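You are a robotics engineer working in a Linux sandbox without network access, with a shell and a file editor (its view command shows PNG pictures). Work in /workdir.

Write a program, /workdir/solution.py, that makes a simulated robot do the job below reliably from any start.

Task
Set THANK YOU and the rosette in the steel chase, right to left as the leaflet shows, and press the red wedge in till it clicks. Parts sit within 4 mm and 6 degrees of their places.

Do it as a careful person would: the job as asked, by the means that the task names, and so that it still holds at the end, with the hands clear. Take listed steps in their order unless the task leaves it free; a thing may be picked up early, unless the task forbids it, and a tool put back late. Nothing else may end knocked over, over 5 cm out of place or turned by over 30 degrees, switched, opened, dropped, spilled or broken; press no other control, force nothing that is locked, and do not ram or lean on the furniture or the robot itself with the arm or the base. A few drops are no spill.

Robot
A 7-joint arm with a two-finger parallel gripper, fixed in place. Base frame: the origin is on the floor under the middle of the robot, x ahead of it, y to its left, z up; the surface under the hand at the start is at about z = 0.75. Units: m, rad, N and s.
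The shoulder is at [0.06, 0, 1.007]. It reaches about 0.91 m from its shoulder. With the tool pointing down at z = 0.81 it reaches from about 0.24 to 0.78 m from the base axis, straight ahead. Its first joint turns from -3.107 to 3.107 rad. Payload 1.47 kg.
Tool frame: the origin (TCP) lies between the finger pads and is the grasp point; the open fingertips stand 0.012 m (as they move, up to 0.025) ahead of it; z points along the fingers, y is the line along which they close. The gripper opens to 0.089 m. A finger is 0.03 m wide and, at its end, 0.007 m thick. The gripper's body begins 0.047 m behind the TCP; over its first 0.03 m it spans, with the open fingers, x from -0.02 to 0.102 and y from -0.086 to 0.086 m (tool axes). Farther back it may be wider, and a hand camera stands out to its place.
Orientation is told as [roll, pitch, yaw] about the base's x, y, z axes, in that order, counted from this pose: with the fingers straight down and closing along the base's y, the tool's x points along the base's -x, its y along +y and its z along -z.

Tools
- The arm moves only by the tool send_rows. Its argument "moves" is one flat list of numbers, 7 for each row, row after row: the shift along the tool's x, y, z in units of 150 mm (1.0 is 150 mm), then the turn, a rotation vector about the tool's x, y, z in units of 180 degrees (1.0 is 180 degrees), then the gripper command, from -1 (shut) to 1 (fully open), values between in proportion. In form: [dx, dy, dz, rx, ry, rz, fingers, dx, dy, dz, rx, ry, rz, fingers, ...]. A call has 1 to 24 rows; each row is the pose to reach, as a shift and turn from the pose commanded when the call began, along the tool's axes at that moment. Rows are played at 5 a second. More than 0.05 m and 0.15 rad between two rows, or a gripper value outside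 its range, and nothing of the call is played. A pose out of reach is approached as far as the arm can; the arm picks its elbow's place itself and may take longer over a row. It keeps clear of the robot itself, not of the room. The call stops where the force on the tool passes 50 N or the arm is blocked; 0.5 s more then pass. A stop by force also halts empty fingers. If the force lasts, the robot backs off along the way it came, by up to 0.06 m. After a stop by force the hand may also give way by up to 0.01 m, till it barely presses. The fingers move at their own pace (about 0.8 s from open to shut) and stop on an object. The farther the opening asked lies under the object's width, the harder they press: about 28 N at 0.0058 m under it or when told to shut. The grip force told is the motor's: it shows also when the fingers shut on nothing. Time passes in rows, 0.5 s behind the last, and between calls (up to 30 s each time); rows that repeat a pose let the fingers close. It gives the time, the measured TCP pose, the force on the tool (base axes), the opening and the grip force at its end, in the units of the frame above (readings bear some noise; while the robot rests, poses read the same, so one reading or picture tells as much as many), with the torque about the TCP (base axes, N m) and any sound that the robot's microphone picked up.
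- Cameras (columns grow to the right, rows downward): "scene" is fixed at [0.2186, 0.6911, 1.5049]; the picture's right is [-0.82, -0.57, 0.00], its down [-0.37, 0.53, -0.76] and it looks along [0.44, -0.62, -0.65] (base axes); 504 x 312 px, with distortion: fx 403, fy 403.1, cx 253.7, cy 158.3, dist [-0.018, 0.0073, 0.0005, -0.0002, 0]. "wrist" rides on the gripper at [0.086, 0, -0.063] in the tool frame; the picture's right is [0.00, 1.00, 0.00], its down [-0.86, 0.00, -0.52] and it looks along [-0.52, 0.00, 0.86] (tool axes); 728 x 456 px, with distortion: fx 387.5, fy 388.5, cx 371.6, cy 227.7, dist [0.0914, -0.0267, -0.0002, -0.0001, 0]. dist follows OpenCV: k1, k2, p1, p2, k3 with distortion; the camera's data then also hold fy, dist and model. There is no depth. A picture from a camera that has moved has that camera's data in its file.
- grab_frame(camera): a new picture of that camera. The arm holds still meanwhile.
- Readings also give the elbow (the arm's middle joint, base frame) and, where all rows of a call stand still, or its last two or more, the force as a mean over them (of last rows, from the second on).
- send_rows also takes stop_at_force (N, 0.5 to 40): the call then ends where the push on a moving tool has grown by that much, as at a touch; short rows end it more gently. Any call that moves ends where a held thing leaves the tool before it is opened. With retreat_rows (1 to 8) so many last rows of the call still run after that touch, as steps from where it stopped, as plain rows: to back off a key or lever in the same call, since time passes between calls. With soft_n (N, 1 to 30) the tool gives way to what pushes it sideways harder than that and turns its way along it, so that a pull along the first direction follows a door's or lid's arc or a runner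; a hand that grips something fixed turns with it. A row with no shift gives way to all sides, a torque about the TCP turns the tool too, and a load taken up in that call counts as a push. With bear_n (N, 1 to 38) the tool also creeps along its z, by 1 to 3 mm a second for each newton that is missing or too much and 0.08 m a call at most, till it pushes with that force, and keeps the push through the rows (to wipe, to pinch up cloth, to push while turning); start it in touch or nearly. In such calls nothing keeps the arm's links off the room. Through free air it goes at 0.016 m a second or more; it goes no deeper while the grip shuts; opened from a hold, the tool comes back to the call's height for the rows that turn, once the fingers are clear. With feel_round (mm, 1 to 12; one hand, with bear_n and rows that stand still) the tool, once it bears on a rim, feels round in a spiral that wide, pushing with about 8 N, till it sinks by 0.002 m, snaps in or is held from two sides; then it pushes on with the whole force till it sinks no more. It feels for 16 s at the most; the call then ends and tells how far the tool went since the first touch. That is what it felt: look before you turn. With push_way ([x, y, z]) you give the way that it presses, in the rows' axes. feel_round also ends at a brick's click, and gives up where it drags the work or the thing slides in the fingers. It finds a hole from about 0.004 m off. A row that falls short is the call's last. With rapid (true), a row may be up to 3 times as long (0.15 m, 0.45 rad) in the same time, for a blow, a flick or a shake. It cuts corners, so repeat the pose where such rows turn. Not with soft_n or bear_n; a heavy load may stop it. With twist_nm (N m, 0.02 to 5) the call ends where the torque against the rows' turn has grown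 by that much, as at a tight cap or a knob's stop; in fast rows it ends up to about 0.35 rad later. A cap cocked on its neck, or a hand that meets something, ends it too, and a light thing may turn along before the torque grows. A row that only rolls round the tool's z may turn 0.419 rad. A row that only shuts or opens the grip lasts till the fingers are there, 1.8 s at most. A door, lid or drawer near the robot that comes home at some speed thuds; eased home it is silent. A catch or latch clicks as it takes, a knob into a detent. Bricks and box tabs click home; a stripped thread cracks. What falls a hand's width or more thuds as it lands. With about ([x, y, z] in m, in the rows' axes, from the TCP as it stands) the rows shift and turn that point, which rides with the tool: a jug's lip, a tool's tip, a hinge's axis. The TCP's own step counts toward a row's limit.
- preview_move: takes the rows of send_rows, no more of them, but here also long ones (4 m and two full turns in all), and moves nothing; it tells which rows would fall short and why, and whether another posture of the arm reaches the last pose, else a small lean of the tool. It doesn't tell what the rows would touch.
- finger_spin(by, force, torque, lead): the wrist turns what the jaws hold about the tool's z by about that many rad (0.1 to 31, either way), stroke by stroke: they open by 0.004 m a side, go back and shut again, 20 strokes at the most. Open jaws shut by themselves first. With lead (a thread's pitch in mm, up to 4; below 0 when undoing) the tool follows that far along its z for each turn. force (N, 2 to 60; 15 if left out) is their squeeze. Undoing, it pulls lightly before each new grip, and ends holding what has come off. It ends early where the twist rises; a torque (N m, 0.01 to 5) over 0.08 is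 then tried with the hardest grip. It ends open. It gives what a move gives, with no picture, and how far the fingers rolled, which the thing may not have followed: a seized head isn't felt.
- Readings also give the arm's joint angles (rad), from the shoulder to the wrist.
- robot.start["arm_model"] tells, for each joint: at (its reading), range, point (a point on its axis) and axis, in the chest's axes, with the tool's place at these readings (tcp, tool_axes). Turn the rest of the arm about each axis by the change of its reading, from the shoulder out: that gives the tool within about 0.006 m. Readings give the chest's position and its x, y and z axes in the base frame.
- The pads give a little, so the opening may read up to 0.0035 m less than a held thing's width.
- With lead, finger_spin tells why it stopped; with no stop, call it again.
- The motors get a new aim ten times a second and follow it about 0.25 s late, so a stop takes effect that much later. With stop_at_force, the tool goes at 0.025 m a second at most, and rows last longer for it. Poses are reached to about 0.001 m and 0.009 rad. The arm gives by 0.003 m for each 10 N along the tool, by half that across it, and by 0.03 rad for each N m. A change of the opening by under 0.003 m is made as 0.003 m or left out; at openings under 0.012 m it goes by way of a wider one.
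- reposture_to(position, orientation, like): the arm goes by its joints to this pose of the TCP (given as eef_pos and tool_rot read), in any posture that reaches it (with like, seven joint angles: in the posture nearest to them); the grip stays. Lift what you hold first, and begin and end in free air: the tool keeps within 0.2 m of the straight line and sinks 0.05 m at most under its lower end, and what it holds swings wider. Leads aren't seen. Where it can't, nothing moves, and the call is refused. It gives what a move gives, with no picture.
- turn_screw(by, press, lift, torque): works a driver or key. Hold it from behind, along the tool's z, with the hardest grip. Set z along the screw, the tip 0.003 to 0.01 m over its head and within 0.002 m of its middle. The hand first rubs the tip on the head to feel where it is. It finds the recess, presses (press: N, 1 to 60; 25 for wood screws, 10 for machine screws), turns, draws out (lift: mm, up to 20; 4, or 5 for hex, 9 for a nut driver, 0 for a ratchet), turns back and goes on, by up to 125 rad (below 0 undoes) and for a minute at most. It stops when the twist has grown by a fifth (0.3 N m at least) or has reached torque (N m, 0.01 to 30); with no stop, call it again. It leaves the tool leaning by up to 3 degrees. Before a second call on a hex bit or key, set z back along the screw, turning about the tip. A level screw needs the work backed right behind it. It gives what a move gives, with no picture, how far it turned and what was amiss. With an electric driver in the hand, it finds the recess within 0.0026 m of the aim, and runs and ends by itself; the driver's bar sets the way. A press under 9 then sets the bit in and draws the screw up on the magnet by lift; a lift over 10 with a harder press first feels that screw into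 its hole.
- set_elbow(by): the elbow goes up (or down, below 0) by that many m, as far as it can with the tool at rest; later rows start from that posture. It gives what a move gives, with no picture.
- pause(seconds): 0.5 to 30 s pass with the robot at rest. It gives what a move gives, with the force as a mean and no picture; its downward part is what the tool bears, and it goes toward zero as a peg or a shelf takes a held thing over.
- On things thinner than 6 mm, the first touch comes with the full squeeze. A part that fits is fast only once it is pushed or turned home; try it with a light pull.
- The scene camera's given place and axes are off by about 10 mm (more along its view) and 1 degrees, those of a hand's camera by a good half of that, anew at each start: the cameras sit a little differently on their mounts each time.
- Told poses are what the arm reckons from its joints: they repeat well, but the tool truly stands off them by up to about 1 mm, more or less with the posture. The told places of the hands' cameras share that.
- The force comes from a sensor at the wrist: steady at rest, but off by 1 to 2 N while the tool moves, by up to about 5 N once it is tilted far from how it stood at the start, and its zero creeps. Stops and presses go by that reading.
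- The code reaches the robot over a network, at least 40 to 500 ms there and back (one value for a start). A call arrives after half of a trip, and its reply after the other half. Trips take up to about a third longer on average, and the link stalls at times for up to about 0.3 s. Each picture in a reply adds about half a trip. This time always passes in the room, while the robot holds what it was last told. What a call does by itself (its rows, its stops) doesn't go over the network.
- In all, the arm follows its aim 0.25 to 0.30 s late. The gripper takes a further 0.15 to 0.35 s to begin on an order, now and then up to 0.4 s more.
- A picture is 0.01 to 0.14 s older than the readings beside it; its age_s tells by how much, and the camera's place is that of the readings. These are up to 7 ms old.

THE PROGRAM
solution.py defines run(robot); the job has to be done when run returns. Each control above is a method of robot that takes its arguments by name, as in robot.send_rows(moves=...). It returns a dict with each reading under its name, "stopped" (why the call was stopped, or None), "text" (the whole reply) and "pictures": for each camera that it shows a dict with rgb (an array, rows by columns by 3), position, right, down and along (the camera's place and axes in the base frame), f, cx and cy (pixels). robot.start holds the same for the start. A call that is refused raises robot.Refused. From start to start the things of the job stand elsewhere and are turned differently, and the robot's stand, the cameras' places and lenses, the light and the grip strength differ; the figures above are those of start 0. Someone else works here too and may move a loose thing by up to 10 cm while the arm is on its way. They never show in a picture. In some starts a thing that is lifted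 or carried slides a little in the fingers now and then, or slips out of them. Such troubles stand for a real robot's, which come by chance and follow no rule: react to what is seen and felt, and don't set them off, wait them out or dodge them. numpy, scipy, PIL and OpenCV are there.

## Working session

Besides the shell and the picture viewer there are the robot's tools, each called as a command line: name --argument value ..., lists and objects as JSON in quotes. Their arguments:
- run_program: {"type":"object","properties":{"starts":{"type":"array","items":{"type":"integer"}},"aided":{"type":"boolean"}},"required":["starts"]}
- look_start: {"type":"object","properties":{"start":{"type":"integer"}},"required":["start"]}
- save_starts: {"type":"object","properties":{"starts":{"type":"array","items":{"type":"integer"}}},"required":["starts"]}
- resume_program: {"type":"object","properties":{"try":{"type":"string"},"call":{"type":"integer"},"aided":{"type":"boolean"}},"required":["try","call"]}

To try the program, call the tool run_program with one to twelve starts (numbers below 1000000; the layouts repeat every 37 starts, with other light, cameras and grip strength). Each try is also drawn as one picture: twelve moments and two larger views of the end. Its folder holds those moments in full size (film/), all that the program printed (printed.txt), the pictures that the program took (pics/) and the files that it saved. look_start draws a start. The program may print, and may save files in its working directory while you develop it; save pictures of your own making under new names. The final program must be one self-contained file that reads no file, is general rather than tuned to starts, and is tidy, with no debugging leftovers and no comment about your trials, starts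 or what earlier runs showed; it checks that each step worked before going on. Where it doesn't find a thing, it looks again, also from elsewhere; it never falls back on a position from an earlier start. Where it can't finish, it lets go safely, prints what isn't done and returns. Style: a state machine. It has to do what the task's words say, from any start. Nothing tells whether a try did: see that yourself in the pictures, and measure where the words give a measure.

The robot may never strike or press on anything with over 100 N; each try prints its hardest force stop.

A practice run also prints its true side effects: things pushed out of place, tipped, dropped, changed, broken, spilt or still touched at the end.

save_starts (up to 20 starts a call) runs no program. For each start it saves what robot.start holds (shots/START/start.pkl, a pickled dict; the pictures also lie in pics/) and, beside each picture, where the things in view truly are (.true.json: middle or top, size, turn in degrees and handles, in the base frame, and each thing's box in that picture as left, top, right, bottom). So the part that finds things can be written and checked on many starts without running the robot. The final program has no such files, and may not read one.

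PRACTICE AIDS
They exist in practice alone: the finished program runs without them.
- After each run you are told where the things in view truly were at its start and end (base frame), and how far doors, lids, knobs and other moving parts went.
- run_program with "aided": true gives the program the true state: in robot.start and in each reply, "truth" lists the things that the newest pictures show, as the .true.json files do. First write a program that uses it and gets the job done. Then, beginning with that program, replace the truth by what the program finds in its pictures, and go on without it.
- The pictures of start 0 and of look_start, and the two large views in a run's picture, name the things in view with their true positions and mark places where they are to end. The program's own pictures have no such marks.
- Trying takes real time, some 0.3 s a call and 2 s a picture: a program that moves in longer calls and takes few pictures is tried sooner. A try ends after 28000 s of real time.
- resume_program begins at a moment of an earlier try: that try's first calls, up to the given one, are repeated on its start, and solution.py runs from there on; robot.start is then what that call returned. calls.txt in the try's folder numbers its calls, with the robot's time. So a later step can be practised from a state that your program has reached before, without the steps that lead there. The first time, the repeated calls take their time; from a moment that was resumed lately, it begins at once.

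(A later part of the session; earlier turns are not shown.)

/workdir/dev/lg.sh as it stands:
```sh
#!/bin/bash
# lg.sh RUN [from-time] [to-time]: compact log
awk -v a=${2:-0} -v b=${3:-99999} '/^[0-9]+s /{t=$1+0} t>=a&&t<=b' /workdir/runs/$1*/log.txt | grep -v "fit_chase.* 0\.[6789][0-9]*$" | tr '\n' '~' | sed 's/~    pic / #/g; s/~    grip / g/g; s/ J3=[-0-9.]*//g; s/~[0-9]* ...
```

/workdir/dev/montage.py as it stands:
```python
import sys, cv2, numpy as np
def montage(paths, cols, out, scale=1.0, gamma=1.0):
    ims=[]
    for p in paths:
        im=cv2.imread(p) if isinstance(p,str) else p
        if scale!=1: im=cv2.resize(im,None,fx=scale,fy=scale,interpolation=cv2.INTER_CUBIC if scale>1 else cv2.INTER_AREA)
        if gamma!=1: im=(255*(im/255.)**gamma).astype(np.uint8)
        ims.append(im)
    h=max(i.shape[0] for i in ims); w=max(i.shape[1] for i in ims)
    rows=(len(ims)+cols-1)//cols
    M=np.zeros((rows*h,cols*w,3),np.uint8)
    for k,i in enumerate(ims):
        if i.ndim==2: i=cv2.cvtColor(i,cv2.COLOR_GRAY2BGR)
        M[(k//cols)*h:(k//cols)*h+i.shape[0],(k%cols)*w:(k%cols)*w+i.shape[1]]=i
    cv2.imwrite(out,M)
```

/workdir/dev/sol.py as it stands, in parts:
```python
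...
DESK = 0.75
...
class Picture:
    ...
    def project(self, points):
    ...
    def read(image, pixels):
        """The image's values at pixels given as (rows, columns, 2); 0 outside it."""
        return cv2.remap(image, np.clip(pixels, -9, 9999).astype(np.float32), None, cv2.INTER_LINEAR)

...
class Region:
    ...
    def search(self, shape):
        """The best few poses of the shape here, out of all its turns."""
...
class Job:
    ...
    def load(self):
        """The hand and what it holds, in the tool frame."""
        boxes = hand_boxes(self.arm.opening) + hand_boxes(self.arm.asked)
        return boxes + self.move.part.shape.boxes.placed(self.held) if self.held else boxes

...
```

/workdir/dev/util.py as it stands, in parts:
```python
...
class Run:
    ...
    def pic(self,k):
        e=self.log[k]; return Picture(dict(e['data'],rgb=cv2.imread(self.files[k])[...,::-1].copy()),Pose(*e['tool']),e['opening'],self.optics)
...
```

run_program --starts '[55,138,239,340,441,542,643,744,845,946,1047,1148]' --aided true

```text
start 55: the program ran to its end; ended at 849 s after 415 calls; force stops 0; side effects: none; picture: runs/023_start55/film.png
truly, at the start (base frame, m): steel chase middle [0.447, 0.137, 0.757], turned 77.0 degrees; letter t block middle [0.619, 0.299, 0.765], turned 152.0 degrees; letter h block middle [0.693, 0.152, 0.77], turned -90.0 degrees; letter a block middle [0.693, 0.256, 0.77], turned -90.0 degrees; letter n block middle [0.693, 0.048, 0.77], turned -90.0 degrees; letter k block middle [0.693, 0.1, 0.77], turned -90.0 degrees; blank space block middle [0.642, 0.05, 0.768], turned 149.0 degrees; letter y block middle [0.581, 0.256, 0.77], turned -90.0 degrees; letter o block middle [0.685, -0.003, 0.762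], turned -176.0 degrees; letter u block middle [0.591, 0.032, 0.77], turned -137.0 degrees; rosette block middle [0.631, 0.247, 0.77], turned 133.0 degrees; locking wedge middle [0.572, 0.08, 0.768], turned 76.0 degrees
truly, at the end (base frame, m): steel chase middle [0.447, 0.137, 0.757], turned 77.0 degrees; letter t block middle [0.471, 0.236, 0.766], turned 77.0 degrees; letter h block middle [0.466, 0.218, 0.766], turned 77.0 degrees; letter a block middle [0.461, 0.198, 0.766], turned 77.0 degrees; letter n block middle [0.456, 0.178, 0.766], turned -103.0 degrees; letter k block middle [0.452, 0.159, 0.766], turned 77.0 degrees; blank space block middle [0.449, 0.143, 0.764], turned 77.0 degrees; letter y block middle [0.444, 0.127, 0.766], turned 77.0 degrees; letter o block middle [0.44, 0.107, 0.766], turned 77.0 degrees; letter u block middle [0.435, 0.087, 0.766], turned 77.0 degrees; rosette block middle [0.429, 0.063, 0.766], turned -103.0 degrees; locking wedge middle [0.235, 0.252, 0.762], turned 137.0 degrees; letter s block middle [0.637, 0.152, 0.77], turned -90.0 degrees; type board middle [0.637, 0.152, 0.755], turned -90.0 degrees; letter r block middle [0.637, 0.204, 0.77], turned -90.0 degrees; invoice middle [0.603, -0.081, 0.75], its own corners [[0.497, -0.008, 0.75], [0.499, -0.156, 0.75], [0.709, -0.154, 0.75], [0.707, -0.006, 0.75]], 100% lying open
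truly, parts that move: red ink pad lid turns from 0 (shut) to 125 (open) degrees: -0 at the start, -0 to -0 on the way, -0 at the end; pre-inked stamp top slides from 0 (shut) to 8 (open) mm: -0 at the start, -0 to -0 on the way, -0 at the end; phrase stamp wheel turns from 0 (shut) to 270 (open) degrees: 0 at the start, 0 to 0 on the way, 0 at the end
Not done: not seen set in the chase: wedge.
Not done: the wedge has not clicked home.
t=849 pics=121 cpu=134 survey=8 study=4 pick=11 align=10 insert=10 check_set=10 park=1 exc=1 recover=1 elbow=2 OFF: wedge 164.7 232.4 -9.8 y60 t90

start 138: the program ran to its end; ended at 661 s after 365 calls; force stops 0; side effects: none; picture: runs/023_start138/film.png
truly, at the start (base frame, m): steel chase middle [0.471, 0.046, 0.757], turned -88.0 degrees; letter t block middle [0.589, -0.054, 0.77], turned -37.0 degrees; letter h block middle [0.688, 0.038, 0.77], turned 4.0 degrees; letter a block middle [0.693, 0.156, 0.77], turned -90.0 degrees; letter n block middle [0.693, -0.095, 0.766], turned -30.0 degrees; letter k block middle [0.693, 0.0, 0.77], turned -90.0 degrees; blank space block middle [0.59, 0.061, 0.768], turned 76.0 degrees; letter y block middle [0.582, 0.178, 0.77], turned 111.0 degrees; letter o block middle [0.637, 0.156, 0.77], turned -90.0 degrees; letter u block middle [0.637, -0.052, 0.77], turned -90.0 degrees; rosette block middle [0.581, 0.104, 0.77], turned -90.0 degrees; locking wedge middle [0.582, 0.015, 0.768], turned 161.0 degrees; invoice middle [0.605, -0.175, 0.75], its own corners [[0.496, -0.107, 0.75], [0.504, -0.254, 0.75], [0.713, -0.244, 0.75], [0.706, -0.096, 0.75]], 100% lying open; rocker blotter middle [0.53, -0.365, 0.778], turned -84.0 degrees; phrase stamp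 middle [0.63, -0.335, 0.794], turned -95.0 degrees; letter s block middle [0.637, 0.052, 0.77], turned -90.0 degrees
truly, at the end (base frame, m): steel chase middle [0.471, 0.046, 0.757], turned -88.0 degrees; letter t block middle [0.474, -0.056, 0.766], turned -88.0 degrees; letter h block middle [0.474, -0.037, 0.766], turned -88.0 degrees; letter a block middle [0.473, -0.016, 0.766], turned -88.0 degrees; letter n block middle [0.472, 0.005, 0.766], turned 92.0 degrees; letter k block middle [0.472, 0.025, 0.766], turned -88.0 degrees; blank space block middle [0.471, 0.041, 0.764], turned -88.0 degrees; letter y block middle [0.471, 0.057, 0.766], turned -88.0 degrees; letter o block middle [0.47, 0.079, 0.766], turned -88.0 degrees; letter u block middle [0.47, 0.099, 0.766], turned -88.0 degrees; rosette block middle [0.468, 0.123, 0.766], turned 92.0 degrees; locking wedge middle [0.468, 0.147, 0.772], turned 92.0 degrees; letter r block middle [0.637, 0.104, 0.77], turned -90.0 degrees; letter s block middle [0.637, 0.052, 0.77], turned -90.0 degrees; type board middle [0.637, 0.052, 0.755], turned -90.0 degrees; letter e block middle [0.693, 0.104, 0.77], turned -90.0 degrees
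truly, parts that move: red ink pad lid turns from 0 (shut) to 125 (open) degrees: -0 at the start, -0 to -0 on the way, -0 at the end; phrase stamp wheel turns from 0 (shut) to 270 (open) degrees: 0 at the start, 0 to 0 on the way, 0 at the end
Not done: not seen set in the chase: H.
t=661 pics=80 cpu=77 survey=1 elbow=2 pick=13 align=11 insert=12 check_set=11 study=5 slid=2 park=2 exc=1 recover=1 press=1 heard snap=1 ALL SET

start 239: the program ran to its end; ended at 844 s after 379 calls; force stops 0; side effects: none; picture: runs/023_start239/film.png
truly, at the start (base frame, m): steel chase middle [0.474, 0.042, 0.757], turned -88.0 degrees; letter t block middle [0.567, 0.087, 0.77], turned 179.0 degrees; letter h block middle [0.693, 0.052, 0.77], turned -90.0 degrees; letter a block middle [0.693, 0.156, 0.77], turned -90.0 degrees; letter n block middle [0.717, -0.108, 0.76], turned -156.0 degrees; letter k block middle [0.693, 0.0, 0.77], turned -90.0 degrees; blank space block middle [0.581, 0.052, 0.768], turned -90.0 degrees; letter y block middle [0.575, 0.132, 0.77], turned 151.0 degrees; letter o block middle [0.637, 0.156, 0.77], turned -90.0 degrees; letter u block middle [0.637, -0.031, 0.77], turned -31.0 degrees; rosette block middle [0.642, 0.2, 0.766], turned -34.0 degrees; locking wedge middle [0.575, -0.034, 0.768], turned -67.0 degrees; letter r block middle [0.637, 0.104, 0.77], turned -90.0 degrees; letter s block middle [0.637, 0.052, 0.77], turned -90.0 degrees; type board middle [0.637, 0.052, 0.755], turned -90.0 degrees; letter e block middle [0.693, 0.104, 0.77], turned -90.0 degrees
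truly, at the end (base frame, m): steel chase middle [0.474, 0.042, 0.757], turned -88.0 degrees; letter t block middle [0.476, -0.06, 0.766], turned -88.0 degrees; letter h block middle [0.475, -0.041, 0.766], turned -88.0 degrees; letter a block middle [0.475, -0.02, 0.766], turned -88.0 degrees; letter n block middle [0.475, 0.001, 0.766], turned 92.0 degrees; letter k block middle [0.475, 0.021, 0.766], turned -88.0 degrees; blank space block middle [0.473, 0.037, 0.764], turned 92.0 degrees; letter y block middle [0.473, 0.053, 0.766], turned -88.0 degrees; letter o block middle [0.473, 0.073, 0.766], turned -88.0 degrees; letter u block middle [0.472, 0.095, 0.766], turned -88.0 degrees; rosette block middle [0.471, 0.118, 0.766], turned -88.0 degrees; locking wedge middle [0.471, 0.143, 0.772], turned -88.0 degrees; letter r block middle [0.637, 0.104, 0.77], turned -90.0 degrees; letter s block middle [0.637, 0.052, 0.77], turned -90.0 degrees; type board middle [0.637, 0.052, 0.755], turned -90.0 degrees; letter e block middle [0.693, 0.104, 0.77], turned -90.0 degrees
truly, parts that move: red ink pad lid turns from 0 (shut) to 125 (open) degrees: -0 at the start, -0 to -0 on the way, -0 at the end; pre-inked stamp top slides from 0 (shut) to 8 (open) mm: -0 at the start, -0 to -0 on the way, -0 at the end; phrase stamp wheel turns from 0 (shut) to 270 (open) degrees: 0 at the start, 0 to 0 on the way, 0 at the end
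t=844 pics=80 cpu=71 survey=1 elbow=1 pick=15 align=11 insert=12 check_set=11 study=5 park=3 press=1 heard snap=1 ALL SET

start 340: the program ran to its end; ended at 771 s after 377 calls; force stops 0; side effects: none; picture: runs/023_start340/film.png
truly, at the start (base frame, m): steel chase middle [0.445, 0.07, 0.757], turned 78.0 degrees; letter t block middle [0.637, 0.0, 0.77], turned -90.0 degrees; letter h block middle [0.693, 0.052, 0.77], turned -90.0 degrees; letter a block middle [0.693, 0.156, 0.77], turned -90.0 degrees; letter n block middle [0.699, -0.074, 0.77], turned -156.0 degrees; letter k block middle [0.693, 0.0, 0.77], turned -90.0 degrees; blank space block middle [0.6, -0.103, 0.756], turned -89.0 degrees; letter y block middle [0.591, 0.206, 0.76], turned -89.0 degrees; letter o block middle [0.593, 0.112, 0.77], turned -90.0 degrees; letter u block middle [0.637, -0.052, 0.77], turned -90.0 degrees; rosette block middle [0.589, 0.002, 0.77], turned -54.0 degrees; locking wedge middle [0.581, -0.052, 0.776], turned -90.0 degrees; rocker blotter middle [0.53, -0.365, 0.778], turned -84.0 degrees; phrase stamp middle [0.63, -0.335, 0.794], turned -95.0 degrees; phrase stamp wheel middle [0.63, -0.339, 0.762], turned to 0.0 degrees (shut 0.0, open 270.0); invoice middle [0.605, -0.175, 0.75], its own corners [[0.497, -0.107, 0.75], [0.504, -0.254, 0.75], [0.714, -0.244, 0.75], [0.707, -0.096, 0.75]], 100% lying open
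truly, at the end (base frame, m): steel chase middle [0.445, 0.07, 0.757], turned 78.0 degrees; letter t block middle [0.466, 0.17, 0.766], turned 78.0 degrees; letter h block middle [0.463, 0.151, 0.766], turned 78.0 degrees; letter a block middle [0.458, 0.131, 0.766], turned 78.0 degrees; letter n block middle [0.454, 0.111, 0.766], turned -102.0 degrees; letter k block middle [0.45, 0.091, 0.766], turned 78.0 degrees; blank space block middle [0.447, 0.076, 0.764], turned 78.0 degrees; letter y block middle [0.443, 0.059, 0.766], turned 78.0 degrees; letter o block middle [0.439, 0.039, 0.766], turned -101.0 degrees; letter u block middle [0.435, 0.019, 0.766], turned 79.0 degrees; rosette block middle [0.43, -0.004, 0.766], turned 78.0 degrees; locking wedge middle [0.425, -0.029, 0.772], turned 79.0 degrees; letter s block middle [0.637, 0.052, 0.77], turned -90.0 degrees; type board middle [0.637, 0.052, 0.755], turned -90.0 degrees; letter r block middle [0.637, 0.104, 0.77], turned -90.0 degrees; letter e block middle [0.693, 0.104, 0.77], turned -90.0 degrees
truly, parts that move: phrase stamp wheel turns from 0 (shut) to 270 (open) degrees: 0 at the start, 0 to 0 on the way, 0 at the end; red ink pad lid turns from 0 (shut) to 125 (open) degrees: -0 at the start, -0 to -0 on the way, -0 at the end
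t=771 pics=71 cpu=145 survey=1 pick=16 align=11 insert=11 check_set=11 study=3 park=5 elbow=1 press=1 heard snap=1 ALL SET

start 441: the program ran to its end; ended at 557 s after 309 calls; force stops 0; side effects: none; picture: runs/023_start441/film.png
truly, at the start (base frame, m): steel chase middle [0.446, 0.164, 0.757], turned -101.0 degrees; letter t block middle [0.594, 0.149, 0.77], turned 86.0 degrees; letter h block middle [0.696, 0.06, 0.77], turned -53.0 degrees; letter a block middle [0.693, 0.256, 0.77], turned -90.0 degrees; letter n block middle [0.726, 0.002, 0.762], turned 167.0 degrees; letter k block middle [0.693, 0.136, 0.77], turned -153.0 degrees; blank space block middle [0.578, 0.188, 0.768], turned -171.0 degrees; letter y block middle [0.59, 0.254, 0.77], turned 14.0 degrees; letter o block middle [0.637, 0.256, 0.77], turned -90.0 degrees; letter u block middle [0.644, 0.038, 0.77], turned 29.0 degrees; rosette block middle [0.574, 0.11, 0.77], turned 35.0 degrees; locking wedge middle [0.598, 0.05, 0.769], turned -165.0 degrees; letter r block middle [0.637, 0.204, 0.77], turned -90.0 degrees; letter s block middle [0.637, 0.152, 0.77], turned -90.0 degrees; type board middle [0.637, 0.152, 0.755], turned -90.0 degrees; letter e block middle [0.693, 0.204, 0.77], turned -90.0 degrees
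truly, at the end (base frame, m): steel chase middle [0.446, 0.164, 0.757], turned -101.0 degrees; letter t block middle [0.426, 0.064, 0.766], turned -101.0 degrees; letter h block middle [0.43, 0.083, 0.766], turned -101.0 degrees; letter a block middle [0.434, 0.104, 0.766], turned -101.0 degrees; letter n block middle [0.438, 0.124, 0.766], turned 78.0 degrees; letter k block middle [0.442, 0.144, 0.766], turned -101.0 degrees; blank space block middle [0.445, 0.159, 0.764], turned -101.0 degrees; letter y block middle [0.448, 0.175, 0.766], turned -101.0 degrees; letter o block middle [0.452, 0.195, 0.766], turned 79.0 degrees; letter u block middle [0.457, 0.216, 0.766], turned -101.0 degrees; rosette block middle [0.461, 0.239, 0.766], turned 79.0 degrees; locking wedge middle [0.466, 0.263, 0.772], turned 79.0 degrees; letter r block middle [0.637, 0.204, 0.77], turned -90.0 degrees; letter s block middle [0.637, 0.152, 0.77], turned -90.0 degrees; type board middle [0.637, 0.152, 0.755], turned -90.0 degrees; letter e block middle [0.693, 0.204, 0.77], turned -90.0 degrees
truly, parts that move: red ink pad lid turns from 0 (shut) to 125 (open) degrees: -0 at the start, -0 to -0 on the way, -0 at the end
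t=557 pics=64 cpu=50 survey=1 pick=12 align=11 insert=11 check_set=11 study=2 park=1 press=1 heard snap=1 ALL SET

start 542: the program ran to its end; ended at 789 s after 388 calls; force stops 0; side effects: none; picture: runs/023_start542/film.png
truly, at the start (base frame, m): steel chase middle [0.499, -0.02, 0.757], turned -107.0 degrees; letter t block middle [0.636, 0.015, 0.77], turned -63.0 degrees; letter h block middle [0.743, 0.002, 0.77], turned -90.0 degrees; letter a block middle [0.743, 0.106, 0.77], turned -90.0 degrees; letter n block middle [0.792, -0.097, 0.763], turned 1.0 degrees; letter k block middle [0.743, -0.05, 0.77], turned -90.0 degrees; blank space block middle [0.648, -0.039, 0.768], turned 164.0 degrees; letter y block middle [0.63, 0.125, 0.77], turned -87.0 degrees; letter o block middle [0.698, 0.15, 0.765], turned 31.0 degrees; letter u block middle [0.687, -0.102, 0.77], turned -90.0 degrees; rosette block middle [0.631, 0.054, 0.77], turned -90.0 degrees; locking wedge middle [0.638, -0.142, 0.763], turned -93.0 degrees; rocker blotter middle [0.58, -0.415, 0.778], turned -84.0 degrees; phrase stamp middle [0.68, -0.385, 0.794], turned -95.0 degrees; invoice middle [0.655, -0.232, 0.75], its own corners [[0.544, -0.167, 0.75], [0.556, -0.315, 0.75], [0.766, -0.297, 0.75], [0.753, -0.149, 0.75]], 100% lying open; phrase stamp wheel middle [0.68, -0.389, 0.762], turned to 0.0 degrees (shut 0.0, open 270.0)
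truly, at the end (base frame, m): steel chase middle [0.5, -0.02, 0.757], turned -107.0 degrees; letter t block middle [0.47, -0.118, 0.766], turned -107.0 degrees; letter h block middle [0.476, -0.1, 0.766], turned -107.0 degrees; letter a block middle [0.482, -0.08, 0.766], turned -106.0 degrees; letter n block middle [0.487, -0.06, 0.766], turned 74.0 degrees; letter k block middle [0.493, -0.041, 0.766], turned -106.0 degrees; blank space block middle [0.498, -0.025, 0.764], turned -107.0 degrees; letter y block middle [0.502, -0.01, 0.766], turned -107.0 degrees; letter o block middle [0.508, 0.01, 0.766], turned -107.0 degrees; letter u block middle [0.515, 0.03, 0.766], turned -107.0 degrees; rosette block middle [0.521, 0.053, 0.766], turned 73.0 degrees; locking wedge middle [0.528, 0.076, 0.772], turned 73.0 degrees; letter r block middle [0.687, 0.054, 0.77], turned -90.0 degrees; letter s block middle [0.687, 0.002, 0.77], turned -90.0 degrees; type board middle [0.687, 0.002, 0.755], turned -90.0 degrees; letter e block middle [0.743, 0.054, 0.77], turned -90.0 degrees
truly, parts that move: phrase stamp wheel turns from 0 (shut) to 270 (open) degrees: 0 at the start, 0 to 0 on the way, 0 at the end; red ink pad lid turns from 0 (shut) to 125 (open) degrees: -0 at the start, -0 to -0 on the way, -0 at the end
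t=788 pics=90 cpu=108 survey=2 pick=14 align=11 insert=12 check_set=11 study=6 park=3 slid=1 press=1 heard snap=1 ALL SET

start 643: the program ran to its end; ended at 606 s after 307 calls; force stops 0; side effects: none; picture: runs/023_start643/film.png
truly, at the start (base frame, m): steel chase middle [0.5, -0.02, 0.757], turned 78.0 degrees; letter t block middle [0.624, -0.164, 0.77], turned -119.0 degrees; letter h block middle [0.743, -0.098, 0.77], turned -90.0 degrees; letter a block middle [0.743, 0.006, 0.77], turned -90.0 degrees; letter n block middle [0.743, -0.202, 0.77], turned -90.0 degrees; letter k block middle [0.752, -0.143, 0.77], turned -87.0 degrees; blank space block middle [0.631, -0.098, 0.768], turned -90.0 degrees; letter y block middle [0.736, 0.046, 0.762], turned -87.0 degrees; letter o block middle [0.642, 0.029, 0.77], turned 178.0 degrees; letter u block middle [0.687, -0.202, 0.77], turned -90.0 degrees; rosette block middle [0.631, -0.046, 0.77], turned -90.0 degrees; locking wedge middle [0.645, -0.239, 0.765], turned -91.0 degrees; letter s block middle [0.687, -0.098, 0.77], turned -90.0 degrees; letter r block middle [0.687, -0.046, 0.77], turned -90.0 degrees; type board middle [0.687, -0.098, 0.755], turned -90.0 degrees; invoice middle [0.656, -0.327, 0.75], its own corners [[0.547, -0.257, 0.75], [0.554, -0.405, 0.75], [0.764, -0.396, 0.75], [0.757, -0.248, 0.75]], 100% lying open
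truly, at the end (base frame, m): steel chase middle [0.5, -0.02, 0.757], turned 78.0 degrees; letter t block middle [0.52, 0.08, 0.766], turned 78.0 degrees; letter h block middle [0.517, 0.061, 0.766], turned 78.0 degrees; letter a block middle [0.513, 0.041, 0.766], turned 78.0 degrees; letter n block middle [0.508, 0.021, 0.766], turned -102.0 degrees; letter k block middle [0.505, 0.001, 0.766], turned 78.0 degrees; blank space block middle [0.501, -0.014, 0.764], turned 78.0 degrees; letter y block middle [0.498, -0.03, 0.766], turned 78.0 degrees; letter o block middle [0.495, -0.05, 0.766], turned -102.0 degrees; letter u block middle [0.49, -0.071, 0.766], turned 78.0 degrees; rosette block middle [0.485, -0.095, 0.766], turned -101.0 degrees; locking wedge middle [0.48, -0.119, 0.772], turned -102.0 degrees; letter r block middle [0.687, -0.046, 0.77], turned -90.0 degrees; letter s block middle [0.687, -0.098, 0.77], turned -90.0 degrees; type board middle [0.687, -0.098, 0.755], turned -90.0 degrees; letter e block middle [0.743, -0.046, 0.77], turned -90.0 degrees
truly, parts that move: red ink pad lid turns from 0 (shut) to 125 (open) degrees: -0 at the start, -0 to -0 on the way, -0 at the end
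t=606 pics=64 cpu=51 survey=1 elbow=2 pick=12 align=11 insert=11 check_set=11 study=2 park=1 press=1 heard snap=1 ALL SET

start 744: the program ran to its end; ended at 541 s after 302 calls; force stops 0; side effects: none; picture: runs/023_start744/film.png
truly, at the start (base frame, m): steel chase middle [0.445, 0.086, 0.757], turned -76.0 degrees; letter t block middle [0.637, 0.05, 0.77], turned -90.0 degrees; letter h block middle [0.693, 0.102, 0.77], turned -90.0 degrees; letter a block middle [0.705, 0.19, 0.77], turned -179.0 degrees; letter n block middle [0.693, -0.002, 0.77], turned -90.0 degrees; letter k block middle [0.693, 0.05, 0.77], turned -90.0 degrees; blank space block middle [0.594, 0.169, 0.768], turned 161.0 degrees; letter y block middle [0.683, 0.245, 0.766], turned -12.0 degrees; letter o block middle [0.633, 0.232, 0.77], turned 127.0 degrees; letter u block middle [0.624, -0.026, 0.77], turned 75.0 degrees; rosette block middle [0.575, 0.063, 0.77], turned 141.0 degrees; locking wedge middle [0.581, -0.002, 0.776], turned -90.0 degrees; invoice middle [0.605, -0.125, 0.75], its own corners [[0.496, -0.057, 0.75], [0.504, -0.204, 0.75], [0.714, -0.194, 0.75], [0.706, -0.046, 0.75]], 100% lying open; phrase stamp middle [0.63, -0.285, 0.794], turned -95.0 degrees; rocker blotter middle [0.53, -0.315, 0.778], turned -84.0 degrees; phrase stamp wheel middle [0.63, -0.289, 0.762], turned to 0.0 degrees (shut 0.0, open 270.0)
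truly, at the end (base frame, m): steel chase middle [0.445, 0.086, 0.757], turned -76.0 degrees; letter t block middle [0.469, -0.013, 0.766], turned -76.0 degrees; letter h block middle [0.465, 0.006, 0.766], turned -75.0 degrees; letter a block middle [0.46, 0.026, 0.766], turned -76.0 degrees; letter n block middle [0.455, 0.046, 0.766], turned 104.0 degrees; letter k block middle [0.45, 0.065, 0.766], turned -76.0 degrees; blank space block middle [0.446, 0.081, 0.764], turned -76.0 degrees; letter y block middle [0.442, 0.097, 0.766], turned -75.0 degrees; letter o block middle [0.437, 0.117, 0.766], turned 105.0 degrees; letter u block middle [0.433, 0.137, 0.766], turned -75.0 degrees; rosette block middle [0.426, 0.159, 0.766], turned 105.0 degrees; locking wedge middle [0.42, 0.183, 0.772], turned -75.0 degrees; letter r block middle [0.637, 0.154, 0.77], turned -90.0 degrees; letter s block middle [0.637, 0.102, 0.77], turned -90.0 degrees; type board middle [0.637, 0.102, 0.755], turned -90.0 degrees; letter e block middle [0.693, 0.154, 0.77], turned -90.0 degrees
truly, parts that move: phrase stamp wheel turns from 0 (shut) to 270 (open) degrees: 0 at the start, 0 to 0 on the way, 0 at the end; red ink pad lid turns from 0 (shut) to 125 (open) degrees: -0 at the start, -0 to -0 on the way, -0 at the end
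t=541 pics=66 cpu=52 survey=1 elbow=1 pick=11 align=11 insert=11 check_set=11 study=3 slid=2 press=1 heard snap=1 ALL SET

start 845: the program ran to its end; ended at 572 s after 333 calls; force stops 0; side effects: none; picture: runs/023_start845/film.png
truly, at the start (base frame, m): steel chase middle [0.501, 0.074, 0.757], turned -72.0 degrees; letter t block middle [0.625, 0.059, 0.77], turned 96.0 degrees; letter h block middle [0.749, 0.062, 0.77], turned -89.0 degrees; letter a block middle [0.748, 0.166, 0.77], turned -89.0 degrees; letter n block middle [0.751, -0.042, 0.77], turned -89.0 degrees; letter k block middle [0.75, 0.01, 0.77], turned -89.0 degrees; blank space block middle [0.717, -0.081, 0.764], turned 175.0 degrees; letter y block middle [0.626, 0.185, 0.77], turned 94.0 degrees; letter o block middle [0.678, 0.184, 0.77], turned -167.0 degrees; letter u block middle [0.695, -0.043, 0.77], turned -89.0 degrees; rosette block middle [0.637, 0.112, 0.77], turned -89.0 degrees; locking wedge middle [0.648, 0.007, 0.768], turned 113.0 degrees; rocker blotter middle [0.58, -0.365, 0.778], turned -84.0 degrees; invoice middle [0.655, -0.175, 0.75], its own corners [[0.546, -0.107, 0.75], [0.554, -0.254, 0.75], [0.764, -0.243, 0.75], [0.756, -0.096, 0.75]], 100% lying open; phrase stamp middle [0.68, -0.335, 0.794], turned -95.0 degrees; phrase stamp wheel middle [0.68, -0.339, 0.762], turned to 0.0 degrees (shut 0.0, open 270.0)
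truly, at the end (base frame, m): steel chase middle [0.501, 0.074, 0.757], turned -72.0 degrees; letter t block middle [0.533, -0.023, 0.766], turned -71.0 degrees; letter h block middle [0.527, -0.005, 0.766], turned -71.0 degrees; letter a block middle [0.521, 0.015, 0.766], turned -71.0 degrees; letter n block middle [0.514, 0.034, 0.766], turned 109.0 degrees; letter k block middle [0.508, 0.053, 0.766], turned -71.0 degrees; blank space block middle [0.502, 0.069, 0.764], turned 109.0 degrees; letter y block middle [0.498, 0.085, 0.766], turned -71.0 degrees; letter o block middle [0.491, 0.104, 0.766], turned 109.0 degrees; letter u block middle [0.484, 0.123, 0.766], turned -71.0 degrees; rosette block middle [0.477, 0.146, 0.766], turned -72.0 degrees; locking wedge middle [0.469, 0.17, 0.772], turned -72.0 degrees; letter r block middle [0.692, 0.113, 0.77], turned -89.0 degrees; letter s block middle [0.693, 0.061, 0.77], turned -89.0 degrees; type board middle [0.693, 0.061, 0.755], turned -89.0 degrees; letter e block middle [0.748, 0.114, 0.77], turned -89.0 degrees
truly, parts that move: phrase stamp wheel turns from 0 (shut) to 270 (open) degrees: 0 at the start, 0 to 0 on the way, 0 at the end; red ink pad lid turns from 0 (shut) to 125 (open) degrees: -0 at the start, -0 to -0 on the way, -0 at the end
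t=572 pics=67 cpu=52 survey=1 pick=12 align=11 insert=14 check_set=11 study=2 park=1 press=1 heard snap=1 ALL SET

start 946: the program ran to its end; ended at 656 s after 369 calls; force stops 0; side effects: none; picture: runs/023_start946/film.png
truly, at the start (base frame, m): steel chase middle [0.53, -0.042, 0.757], turned -98.0 degrees; letter t block middle [0.687, -0.1, 0.77], turned -90.0 degrees; letter h block middle [0.743, -0.048, 0.77], turned -90.0 degrees; letter a block middle [0.743, 0.056, 0.77], turned -90.0 degrees; letter n block middle [0.743, -0.152, 0.77], turned -90.0 degrees; letter k block middle [0.743, -0.1, 0.77], turned -90.0 degrees; blank space block middle [0.631, -0.048, 0.768], turned -90.0 degrees; letter y block middle [0.631, 0.056, 0.77], turned -90.0 degrees; letter o block middle [0.687, 0.056, 0.77], turned -90.0 degrees; letter u block middle [0.641, -0.085, 0.77], turned -90.0 degrees; rosette block middle [0.698, -0.206, 0.764], turned -89.0 degrees; locking wedge middle [0.635, -0.19, 0.763], turned -92.0 degrees; letter r block middle [0.687, 0.004, 0.77], turned -90.0 degrees; letter s block middle [0.687, -0.048, 0.77], turned -90.0 degrees; type board middle [0.687, -0.048, 0.755], turned -90.0 degrees; letter e block middle [0.743, 0.004, 0.77], turned -90.0 degrees
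truly, at the end (base frame, m): steel chase middle [0.53, -0.042, 0.757], turned -98.0 degrees; letter t block middle [0.516, -0.143, 0.766], turned -98.0 degrees; letter h block middle [0.518, -0.124, 0.766], turned -98.0 degrees; letter a block middle [0.521, -0.104, 0.766], turned -98.0 degrees; letter n block middle [0.524, -0.083, 0.766], turned 82.0 degrees; letter k block middle [0.527, -0.064, 0.766], turned -98.0 degrees; blank space block middle [0.529, -0.048, 0.764], turned -98.0 degrees; letter y block middle [0.532, -0.031, 0.766], turned -98.0 degrees; letter o block middle [0.534, -0.011, 0.766], turned 82.0 degrees; letter u block middle [0.538, 0.009, 0.766], turned -98.0 degrees; rosette block middle [0.541, 0.033, 0.766], turned 82.0 degrees; locking wedge middle [0.544, 0.058, 0.772], turned 82.0 degrees; letter r block middle [0.687, 0.004, 0.77], turned -90.0 degrees; letter s block middle [0.687, -0.048, 0.77], turned -90.0 degrees; type board middle [0.687, -0.048, 0.755], turned -90.0 degrees; letter e block middle [0.743, 0.004, 0.77], turned -90.0 degrees
truly, parts that move: red ink pad lid turns from 0 (shut) to 125 (open) degrees: -0 at the start, -0 to -0 on the way, -0 at the end; phrase stamp wheel turns from 0 (shut) to 270 (open) degrees: 0 at the start, 0 to 0 on the way, 0 at the end
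t=656 pics=77 cpu=66 survey=1 elbow=2 pick=14 study=4 align=11 insert=16 check_set=11 slid=1 park=2 press=1 heard snap=1 ALL SET

start 1047: the program ran to its end; ended at 900 s after 441 calls; force stops 0; side effects: none; picture: runs/023_start1047/film.png
truly, at the start (base frame, m): steel chase middle [0.46, 0.038, 0.757], turned -104.0 degrees; letter t block middle [0.674, -0.096, 0.765], turned -154.0 degrees; letter h block middle [0.69, 0.07, 0.77], turned 95.0 degrees; letter a block middle [0.738, 0.149, 0.765], turned 1.0 degrees; letter n block middle [0.693, -0.052, 0.77], turned -90.0 degrees; letter k block middle [0.693, 0.0, 0.77], turned -90.0 degrees; blank space block middle [0.693, 0.201, 0.756], turned -98.0 degrees; letter y block middle [0.595, 0.159, 0.77], turned 169.0 degrees; letter o block middle [0.584, 0.05, 0.77], turned 115.0 degrees; letter u block middle [0.572, -0.019, 0.77], turned 141.0 degrees; rosette block middle [0.683, 0.14, 0.77], turned 4.0 degrees; locking wedge middle [0.582, -0.093, 0.764], turned -83.0 degrees; invoice middle [0.605, -0.175, 0.75], its own corners [[0.496, -0.107, 0.75], [0.504, -0.255, 0.75], [0.714, -0.244, 0.75], [0.706, -0.096, 0.75]], 100% lying open; phrase stamp middle [0.63, -0.335, 0.794], turned -95.0 degrees; rocker blotter middle [0.53, -0.365, 0.778], turned -84.0 degrees; letter s block middle [0.637, 0.052, 0.77], turned -90.0 degrees
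truly, at the end (base frame, m): steel chase middle [0.46, 0.038, 0.757], turned -104.0 degrees; letter t block middle [0.435, -0.061, 0.766], turned -104.0 degrees; letter h block middle [0.441, -0.042, 0.766], turned -104.0 degrees; letter a block middle [0.446, -0.023, 0.766], turned -104.0 degrees; letter n block middle [0.45, -0.002, 0.766], turned 76.0 degrees; letter k block middle [0.455, 0.017, 0.766], turned -104.0 degrees; blank space block middle [0.459, 0.032, 0.764], turned 76.0 degrees; letter y block middle [0.462, 0.048, 0.766], turned -104.0 degrees; letter o block middle [0.468, 0.068, 0.766], turned -103.0 degrees; letter u block middle [0.472, 0.088, 0.766], turned -103.0 degrees; rosette block middle [0.478, 0.111, 0.766], turned 76.0 degrees; locking wedge middle [0.485, 0.136, 0.772], turned 76.0 degrees; letter r block middle [0.637, 0.104, 0.77], turned -90.0 degrees; letter s block middle [0.637, 0.052, 0.77], turned -90.0 degrees; type board middle [0.637, 0.052, 0.755], turned -90.0 degrees; letter e block middle [0.693, 0.104, 0.77], turned -90.0 degrees
truly, parts that move: red ink pad lid turns from 0 (shut) to 125 (open) degrees: -0 at the start, -0 to -0 on the way, -0 at the end; phrase stamp wheel turns from 0 (shut) to 270 (open) degrees: 0 at the start, 0 to 0 on the way, 0 at the end
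t=900 pics=89 cpu=154 survey=1 elbow=3 study=6 pick=19 align=11 insert=12 check_set=11 park=8 exc=1 recover=1 press=1 heard snap=1 ALL SET

start 1148: the program ran to its end; ended at 645 s after 335 calls; force stops 0; side effects: none; picture: runs/023_start1148/film.png
truly, at the start (base frame, m): steel chase middle [0.42, 0.103, 0.757], turned -119.0 degrees; letter t block middle [0.623, -0.033, 0.77], turned 165.0 degrees; letter h block middle [0.693, 0.002, 0.77], turned -90.0 degrees; letter a block middle [0.705, 0.105, 0.77], turned -170.0 degrees; letter n block middle [0.519, -0.102, 0.76], turned -159.0 degrees; letter k block middle [0.693, -0.05, 0.77], turned -90.0 degrees; blank space block middle [0.584, -0.051, 0.768], turned 92.0 degrees; letter y block middle [0.581, 0.106, 0.77], turned -90.0 degrees; letter o block middle [0.637, 0.106, 0.77], turned -90.0 degrees; letter u block middle [0.638, -0.116, 0.77], turned 31.0 degrees; rosette block middle [0.581, 0.054, 0.77], turned -90.0 degrees; locking wedge middle [0.581, -0.102, 0.776], turned -90.0 degrees; rocker blotter middle [0.53, -0.415, 0.778], turned -84.0 degrees; phrase stamp middle [0.63, -0.385, 0.794], turned -95.0 degrees; invoice middle [0.605, -0.225, 0.75], its own corners [[0.496, -0.157, 0.75], [0.504, -0.304, 0.75], [0.714, -0.294, 0.75], [0.706, -0.146, 0.75]], 100% lying open; phrase stamp wheel middle [0.63, -0.389, 0.762], turned to 0.0 degrees (shut 0.0, open 270.0)
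truly, at the end (base frame, m): steel chase middle [0.42, 0.103, 0.757], turned -119.0 degrees; letter t block middle [0.371, 0.013, 0.766], turned -118.0 degrees; letter h block middle [0.38, 0.03, 0.766], turned -118.0 degrees; letter a block middle [0.389, 0.048, 0.766], turned -119.0 degrees; letter n block middle [0.4, 0.066, 0.766], turned 61.0 degrees; letter k block middle [0.409, 0.084, 0.766], turned -119.0 degrees; blank space block middle [0.417, 0.098, 0.764], turned -119.0 degrees; letter y block middle [0.425, 0.112, 0.766], turned -119.0 degrees; letter o block middle [0.435, 0.131, 0.766], turned 61.0 degrees; letter u block middle [0.445, 0.148, 0.766], turned -119.0 degrees; rosette block middle [0.456, 0.169, 0.766], turned 61.0 degrees; locking wedge middle [0.468, 0.191, 0.772], turned 61.0 degrees; letter r block middle [0.637, 0.054, 0.77], turned -90.0 degrees; letter s block middle [0.637, 0.002, 0.77], turned -90.0 degrees; type board middle [0.637, 0.002, 0.755], turned -90.0 degrees; stamped sheet middle [0.672, 0.259, 0.75], its own corners [[0.524, 0.365, 0.75], [0.523, 0.155, 0.75], [0.82, 0.154, 0.75], [0.821, 0.364, 0.75]], 100% lying open
truly, parts that move: phrase stamp wheel turns from 0 (shut) to 270 (open) degrees: 0 at the start, 0 to 0 on the way, 0 at the end
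t=645 pics=69 cpu=56 survey=1 pick=12 align=11 insert=13 check_set=11 study=3 park=1 press=1 heard snap=1 ALL SET
```

```bash
cd /workdir; dev/lg.sh 023_start55 470 640 | cut -c1-200 | head -50; echo ------; dev/lg.sh 023_start138 0 999 | grep -nE "H|EXC|STOP.*left|check_line|inspect" | cut -c1-200 | tail -30
```

```text
474s check_set rosette g50.0 -> 49.9 #54
 fit_in_line rosette m0.75 @429.8 63.7 765.5 t1 y-103 [true rosette d1.2 t0 y-103] -0.1 0.1 -0.1 / -0.0 1.0 0.1
476s check_line rosette #55 #56
 T m0.86 @470.8 236.9 765.4 t0 y76 [true T d1.1 t0 y77]
 H m0.74 @466.1 218.6 765.6 t0 y77 [true H d0.7 t0 y77]
 A m0.64 @461.3 198.6 765.4 t0 y77 [true A d0.9 t0 y77]
 N m0.74 @456.6 178.7 765.4 t1 y77 [true N d1.1 t0 y-103]
 K m0.77 @451.9 159.2 765.3 t1 y76 [true K d0.7 t0 y77]
 blank m0.69 @448.3 142.1 763.7 t0 y77 [true blank d1.2 t0 y77]
 Y m0.82 @444.5 127.8 765.3 t1 y77 [true Y d1.2 t0 y77]
 O m0.72 @440.2 107.8 765.5 t1 y77 [true O d1.0 t0 y77]
 U m0.69 @435.1 87.9 765.5 t1 y77 [true U d1.1 t0 y77]
 rosette m0.75 @429.8 63.4 765.5 t1 y77 [true rosette d1.0 t0 y-103]
484s study wedge #57 #58 #59
 wedge m1.12 @572.4 81.0 768.2 t90 y153 [true wedge d1.1 t90 y76]
 cpu 4
 move wedge m1.12 @572.4 81.0 768.2 t90 y153 [true wedge d1.1 t90 y76] to 355.0 300.0 767.8 up -0.0 0.0 1.0 cost 11.9 w 24/33 pitch -22>68 tip -1.5 0.0 -2.0
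500s pick wedge #60
 fit_again wedge m0.90 @572.0 80.8 768.2 t90 y153 [true wedge d0.8 t90 y76] 0.0 -0.3 -0.3 / -0.2 -0.0 0.0 g0.0 -> 23.9
514s park wedge
 STOP row 12: the held thing left the tool heard None at 334.5 315.0 832.3 F -0.5 0.6 -0.5 w 0.0
 EXC Snag  [('park', 1698), ('travel', 1508)]
523s recover wedge g31.9 -> 32.0
526s study wedge #61 #62 #63 #64 #65 #66
 cpu 7
558s survey wedge #67 #68 #69 #70 #71 #72 #73 #74 #75
 T m0.85 @471.0 236.9 765.3 t0 y76 [true T d1.1 t0 y77]
 H m0.63 @466.3 218.6 765.6 t0 y77 [true H d0.8 t0 y77]
 A m0.65 @461.4 198.7 765.5 t0 y77 [true A d1.0 t0 y77]
 N m0.73 @456.7 178.8 765.1 t0 y77 [true N d1.3 t0 y-103]
 K m0.75 @452.1 159.2 765.1 t1 y77 [true K d0.9 t0 y77]
 blank m0.78 @448.6 142.2 763.7 t0 y77 [true blank d1.0 t0 y77]
 Y m0.80 @444.8 127.8 765.0 t1 y77 [true Y d1.4 t0 y77]
 O m0.71 @440.4 107.8 765.1 t1 y77 [true O d1.3 t0 y77]
 U m0.67 @435.3 87.9 765.1 t1 y77 [true U d1.3 t0 y77]
 rosette m0.74 @430.1 63.2 765.6 t1 y77 [true rosette d1.2 t0 y-103]
 R m1.23 @637.1 204.5 769.7 t1 y-89 [true R d0.6 t0 y-90]
 S m1.21 @637.2 152.5 769.5 t1 y-91 [true S d0.8 t0 y-90]
 E m1.24 @693.1 204.7 769.6 t0 y-90 [true E d0.8 t0 y-90]
 chase 447.4 137.5 750.0 76.7 [0.447, 0.137, 0.757] 77.0 back 112.5 -0.0 0.0
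 cpu 13
600s survey wedge #76 #77 #78 #79 #80 #81 #82 #83 #84
 T m0.81 @470.8 237.0 765.5 t0 y77 [true T d1.2 t0 y77]
 H m0.58 @466.1 218.7 765.6 t0 y77 [true H d0.9 t0 y77]
 A m0.59 @461.3 198.7 765.4 t1 y77 [true A d1.0 t0 y77]
 N m0.71 @456.8 178.9 765.5 t0 y77 [true N d1.3 t0 y-103]
 K m0.73 @452.2 159.3 765.5 t1 y76 [true K d0.6 t0 y77]
 blank m0.58 @448.3 142.4 763.7 t0 y77 [true blank d1.0 t0 y77]
 Y m0.77 @444.6 128.0 765.3 t1 y77 [true Y d1.3 t0 y77]
 O m0.70 @440.5 108.0 765.4 t1 y77 [true O d1.2 t0 y77]
------
4: H m1.20 @688.2 39.1 768.7 t1 y4 [true H d1.7 t0 y4]
28: move H m1.20 @688.2 39.1 768.7 t1 y4 [true H d1.7 t0 y4] sets cost 4.7 w 24/33 pitch 0>0 tip -7.5 0.0 -7.0
29:104s pick H #13
30: fit_again H m0.88 @687.9 40.0 768.7 t1 y3 [true H d2.4 t0 y4] -0.2 0.9 -0.0 / -0.0 -0.0 -1.2 g0.0 -> 23.9
31:115s align H #14
32: fit_held H m1.01 @475.2 -29.6 817.5 t0 y-88 [true H d1.3 t1 y-87] 0.0 1.6 0.4 / 0.0 -0.2 -0.0
33:121s insert H #15
34: fit_held H m1.02 @474.1 -29.5 779.0 t0 y-88 [true H d1.2 t1 y-87] 0.0 0.2 -0.1 / 0.0 0.4 0.0 g31.9 -> 32.0
35:131s check_set H g50.0 -> 49.9 #16
36: fit_in_line H m0.89 @474.2 -35.2 765.5 t0 y-88 [true H d1.3 t0 y-88] -0.1 0.1 -0.1 / -0.1 0.1 0.3
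115:437s check_line rosette #55 #56
117: H m0.63 @474.0 -35.7 766.0 t0 y-88 [true H d1.3 t0 y-88]
133: STOP row 12: the held thing left the tool heard None at 430.9 -175.1 834.7 F 0.1 0.1 0.5 w 0.0
134: EXC Snag  [('park', 1698), ('travel', 1508)]
139:517s check_line wedge #67 #68
141: H m0.53 @473.5 -36.0 765.7 t0 y-88 [true H d1.1 t0 y-88]
172:643s inspect wedge #78
```

View /workdir/runs/023_start55/film.png

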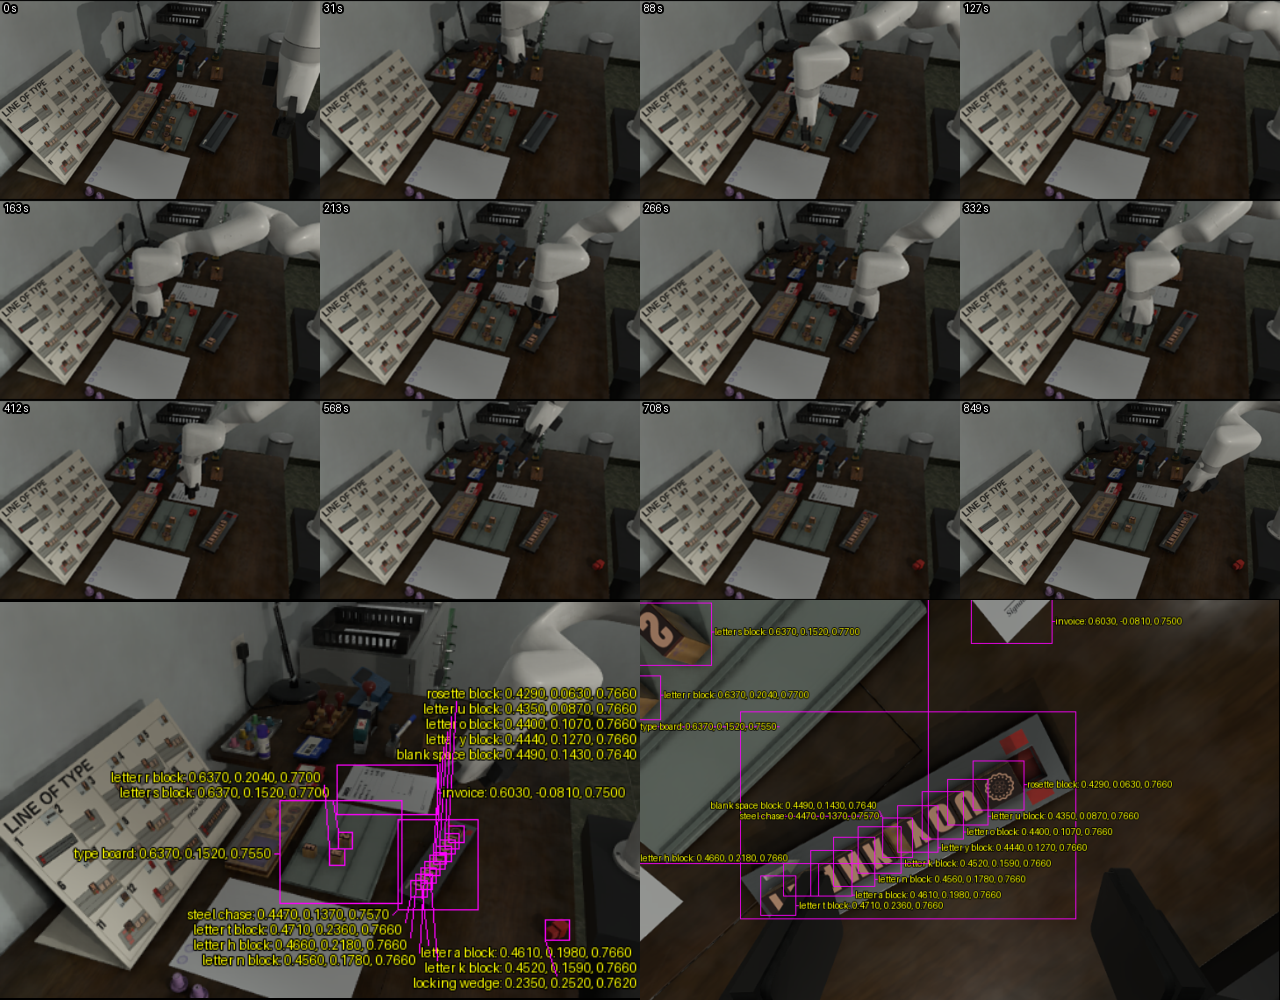

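```bash
cd /workdir; cat > /tmp/drops.py <<'E'
import glob,re
n={'sets':0,'to':0}; 
for d in sorted(glob.glob('runs/02[0-3]_*/log.txt')):
    L=open(d).read().split('\n'); mv=None
    for i,l in enumerate(L):
        if l.strip().startswith('move '):
            mv=l; n['sets' if ' sets ' in l else 'to']+=1
        if 'left the tool' in l:
            st=[x for x in L[:i] if re.match(r'\d+s ',x)][-1]
            name=mv.split()[1].strip('?')
            nxt=next((x for x in L[i:] if '[true '+name+' ' in x and '@' in x),'')
            print(d[5:-8],st.split(' J3')[0],l.split(':')[0].strip(),l.split(' at ')[1].split(' F')[0],'|',mv.split('cost')[1],'|',re.search(r'@\S+ \S+',nxt).group(0) if nxt else None)
print(n)
E
python3 /tmp/drops.py; python3 - <<'E'
import json,glob
d=json.load(open(glob.glob('/workdir/shots/0/pics/*scene.true.json')[0]))
d=d if isinstance(d,list) else d.get('things',d)
print([t['name'] for t in d])
E
```

```text
020_start16 614s align wedge STOP row 8 512.4 -54.2 855.2 |  2.7 w 16/25 pitch -0>0 tip 0.0 0.0 -7.0 | @553.5 -87.6
020_start21 111s align H STOP row 4 690.9 -58.5 848.1 |  2.6 w 24/33 pitch 0>-0 tip 7.5 0.0 1.0 | @791.6 -59.3
020_start21 929s align wedge STOP row 6 443.4 -208.2 856.3 |  2.7 w 16/25 pitch 0>0 tip 0.0 0.0 -7.0 | @430.1 -226.1
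020_start3 86s align T STOP row 13 556.8 182.2 841.0 |  2.1 w 24/33 pitch 0>0 tip 0.0 0.0 1.0 | @655.2 171.4
021_start27 254s align blank STOP row 6 564.9 52.3 840.9 |  5.0 w 24/33 pitch 0>-0 tip 10.5 0.0 -0.0 | @575.2 48.5
021_start27 317s park blank STOP row 6 407.0 -185.1 831.1 |  15.1 w 20/24 pitch -22>68 tip 3.0 0.0 -3.0 | @343.3 -50.6
021_start32 333s align K STOP row 6 617.8 132.6 851.3 |  2.6 w 24/33 pitch -0>-0 tip 7.5 0.0 1.0 | @634.0 110.9
021_start33 88s align T STOP row 5 570.7 48.9 842.1 |  2.1 w 24/33 pitch 0>0 tip 0.0 0.0 1.0 | @577.2 55.3
021_start33 146s insert T STOP row 4 467.2 -33.3 810.4 |  2.1 w 24/33 pitch -0>0 tip 0.0 0.0 1.0 | @466.8 -32.6
021_start33 149s study T STOP row 2 467.3 -33.9 826.0 |  2.1 w 24/33 pitch -0>0 tip 0.0 0.0 1.0 | @466.8 -32.6
021_start33 545s park blank STOP row 16 483.5 260.9 836.5 |  14.0 w 20/28 pitch -22>68 tip 3.0 0.0 -3.0 | @491.2 239.1
022_start41 795s park O STOP row 14 382.2 185.1 851.8 |  13.2 w 21/30 pitch 4>60 tip -0.0 0.0 -8.0 | @290.3 230.2
022_start41 888s park O STOP row 13 335.1 308.8 833.0 |  10.4 w 24/33 pitch -22>68 tip 4.5 0.0 -1.0 | @265.4 269.5
022_start49 351s align K STOP row 13 451.8 107.7 839.4 |  2.6 w 24/33 pitch -0>-0 tip 7.5 0.0 1.0 | @443.2 134.3
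022_start51 575s park blank STOP row 10 381.1 9.1 843.9 |  10.8 w 12/21 pitch -22>68 tip 7.5 0.0 -1.0 | @451.3 -42.8
022_start51 692s align blank STOP row 16 487.1 -71.7 840.1 |  5.0 w 24/33 pitch 0>0 tip 10.5 0.0 0.0 | @487.1 -89.9
022_start57 471s align Y STOP row 3 505.4 109.9 849.4 |  9.4 w 24/28 pitch -0>-0 tip 1.5 0.0 -8.0 | @477.2 111.7
023_start1047 431s park blank STOP row 20 389.3 245.2 838.2 |  10.8 w 12/21 pitch -22>68 tip 7.5 0.0 -1.0 | @315.9 276.5
023_start138 481s park wedge STOP row 12 430.9 -175.1 834.7 |  2.1 w 24/33 pitch -0>0 tip -1.5 0.0 5.0 | @519.2 -130.0
023_start55 514s park wedge STOP row 12 334.5 315.0 832.3 |  11.9 w 24/33 pitch -22>68 tip -1.5 0.0 -2.0 | None
{'sets': 497, 'to': 111}
['steel chase', 'letter t block', 'letter h block', 'letter a block', 'letter n block', 'letter k block', 'blank space block', 'letter y block', 'letter o block', 'letter u block', 'rosette block', 'locking wedge', 'rocker blotter', 'phrase stamp', 'invoice', 'phrase stamp wheel']
```

```bash
cd /workdir/dev; cat > t23.py <<'E'
from util import *
R=Run((23,55))
ims=[]
for k in (64,65,66,73):
    p=R.pic(k); im=(255*(p.raw[...,::-1]/255.)**0.6).astype(np.uint8).copy()
    for x in (0.1,0.15,0.2,0.25,0.3):
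        pts=p.project(np.array([(x,y,DESK) for y in np.arange(-0.3,0.6,0.02)]))
        for u in pts:
            if np.abs(u).max()<3000: cv2.circle(im,(int(u[0]),int(u[1])),2,(0,255,255) if x==0.2 else (255,100,0),-1)
    ims.append(im)
cv2.imwrite('a.png',np.vstack([np.hstack(ims[:2]),np.hstack(ims[2:])])[::1,::1])
E
python3 t23.py
```

```text
(no output)
```

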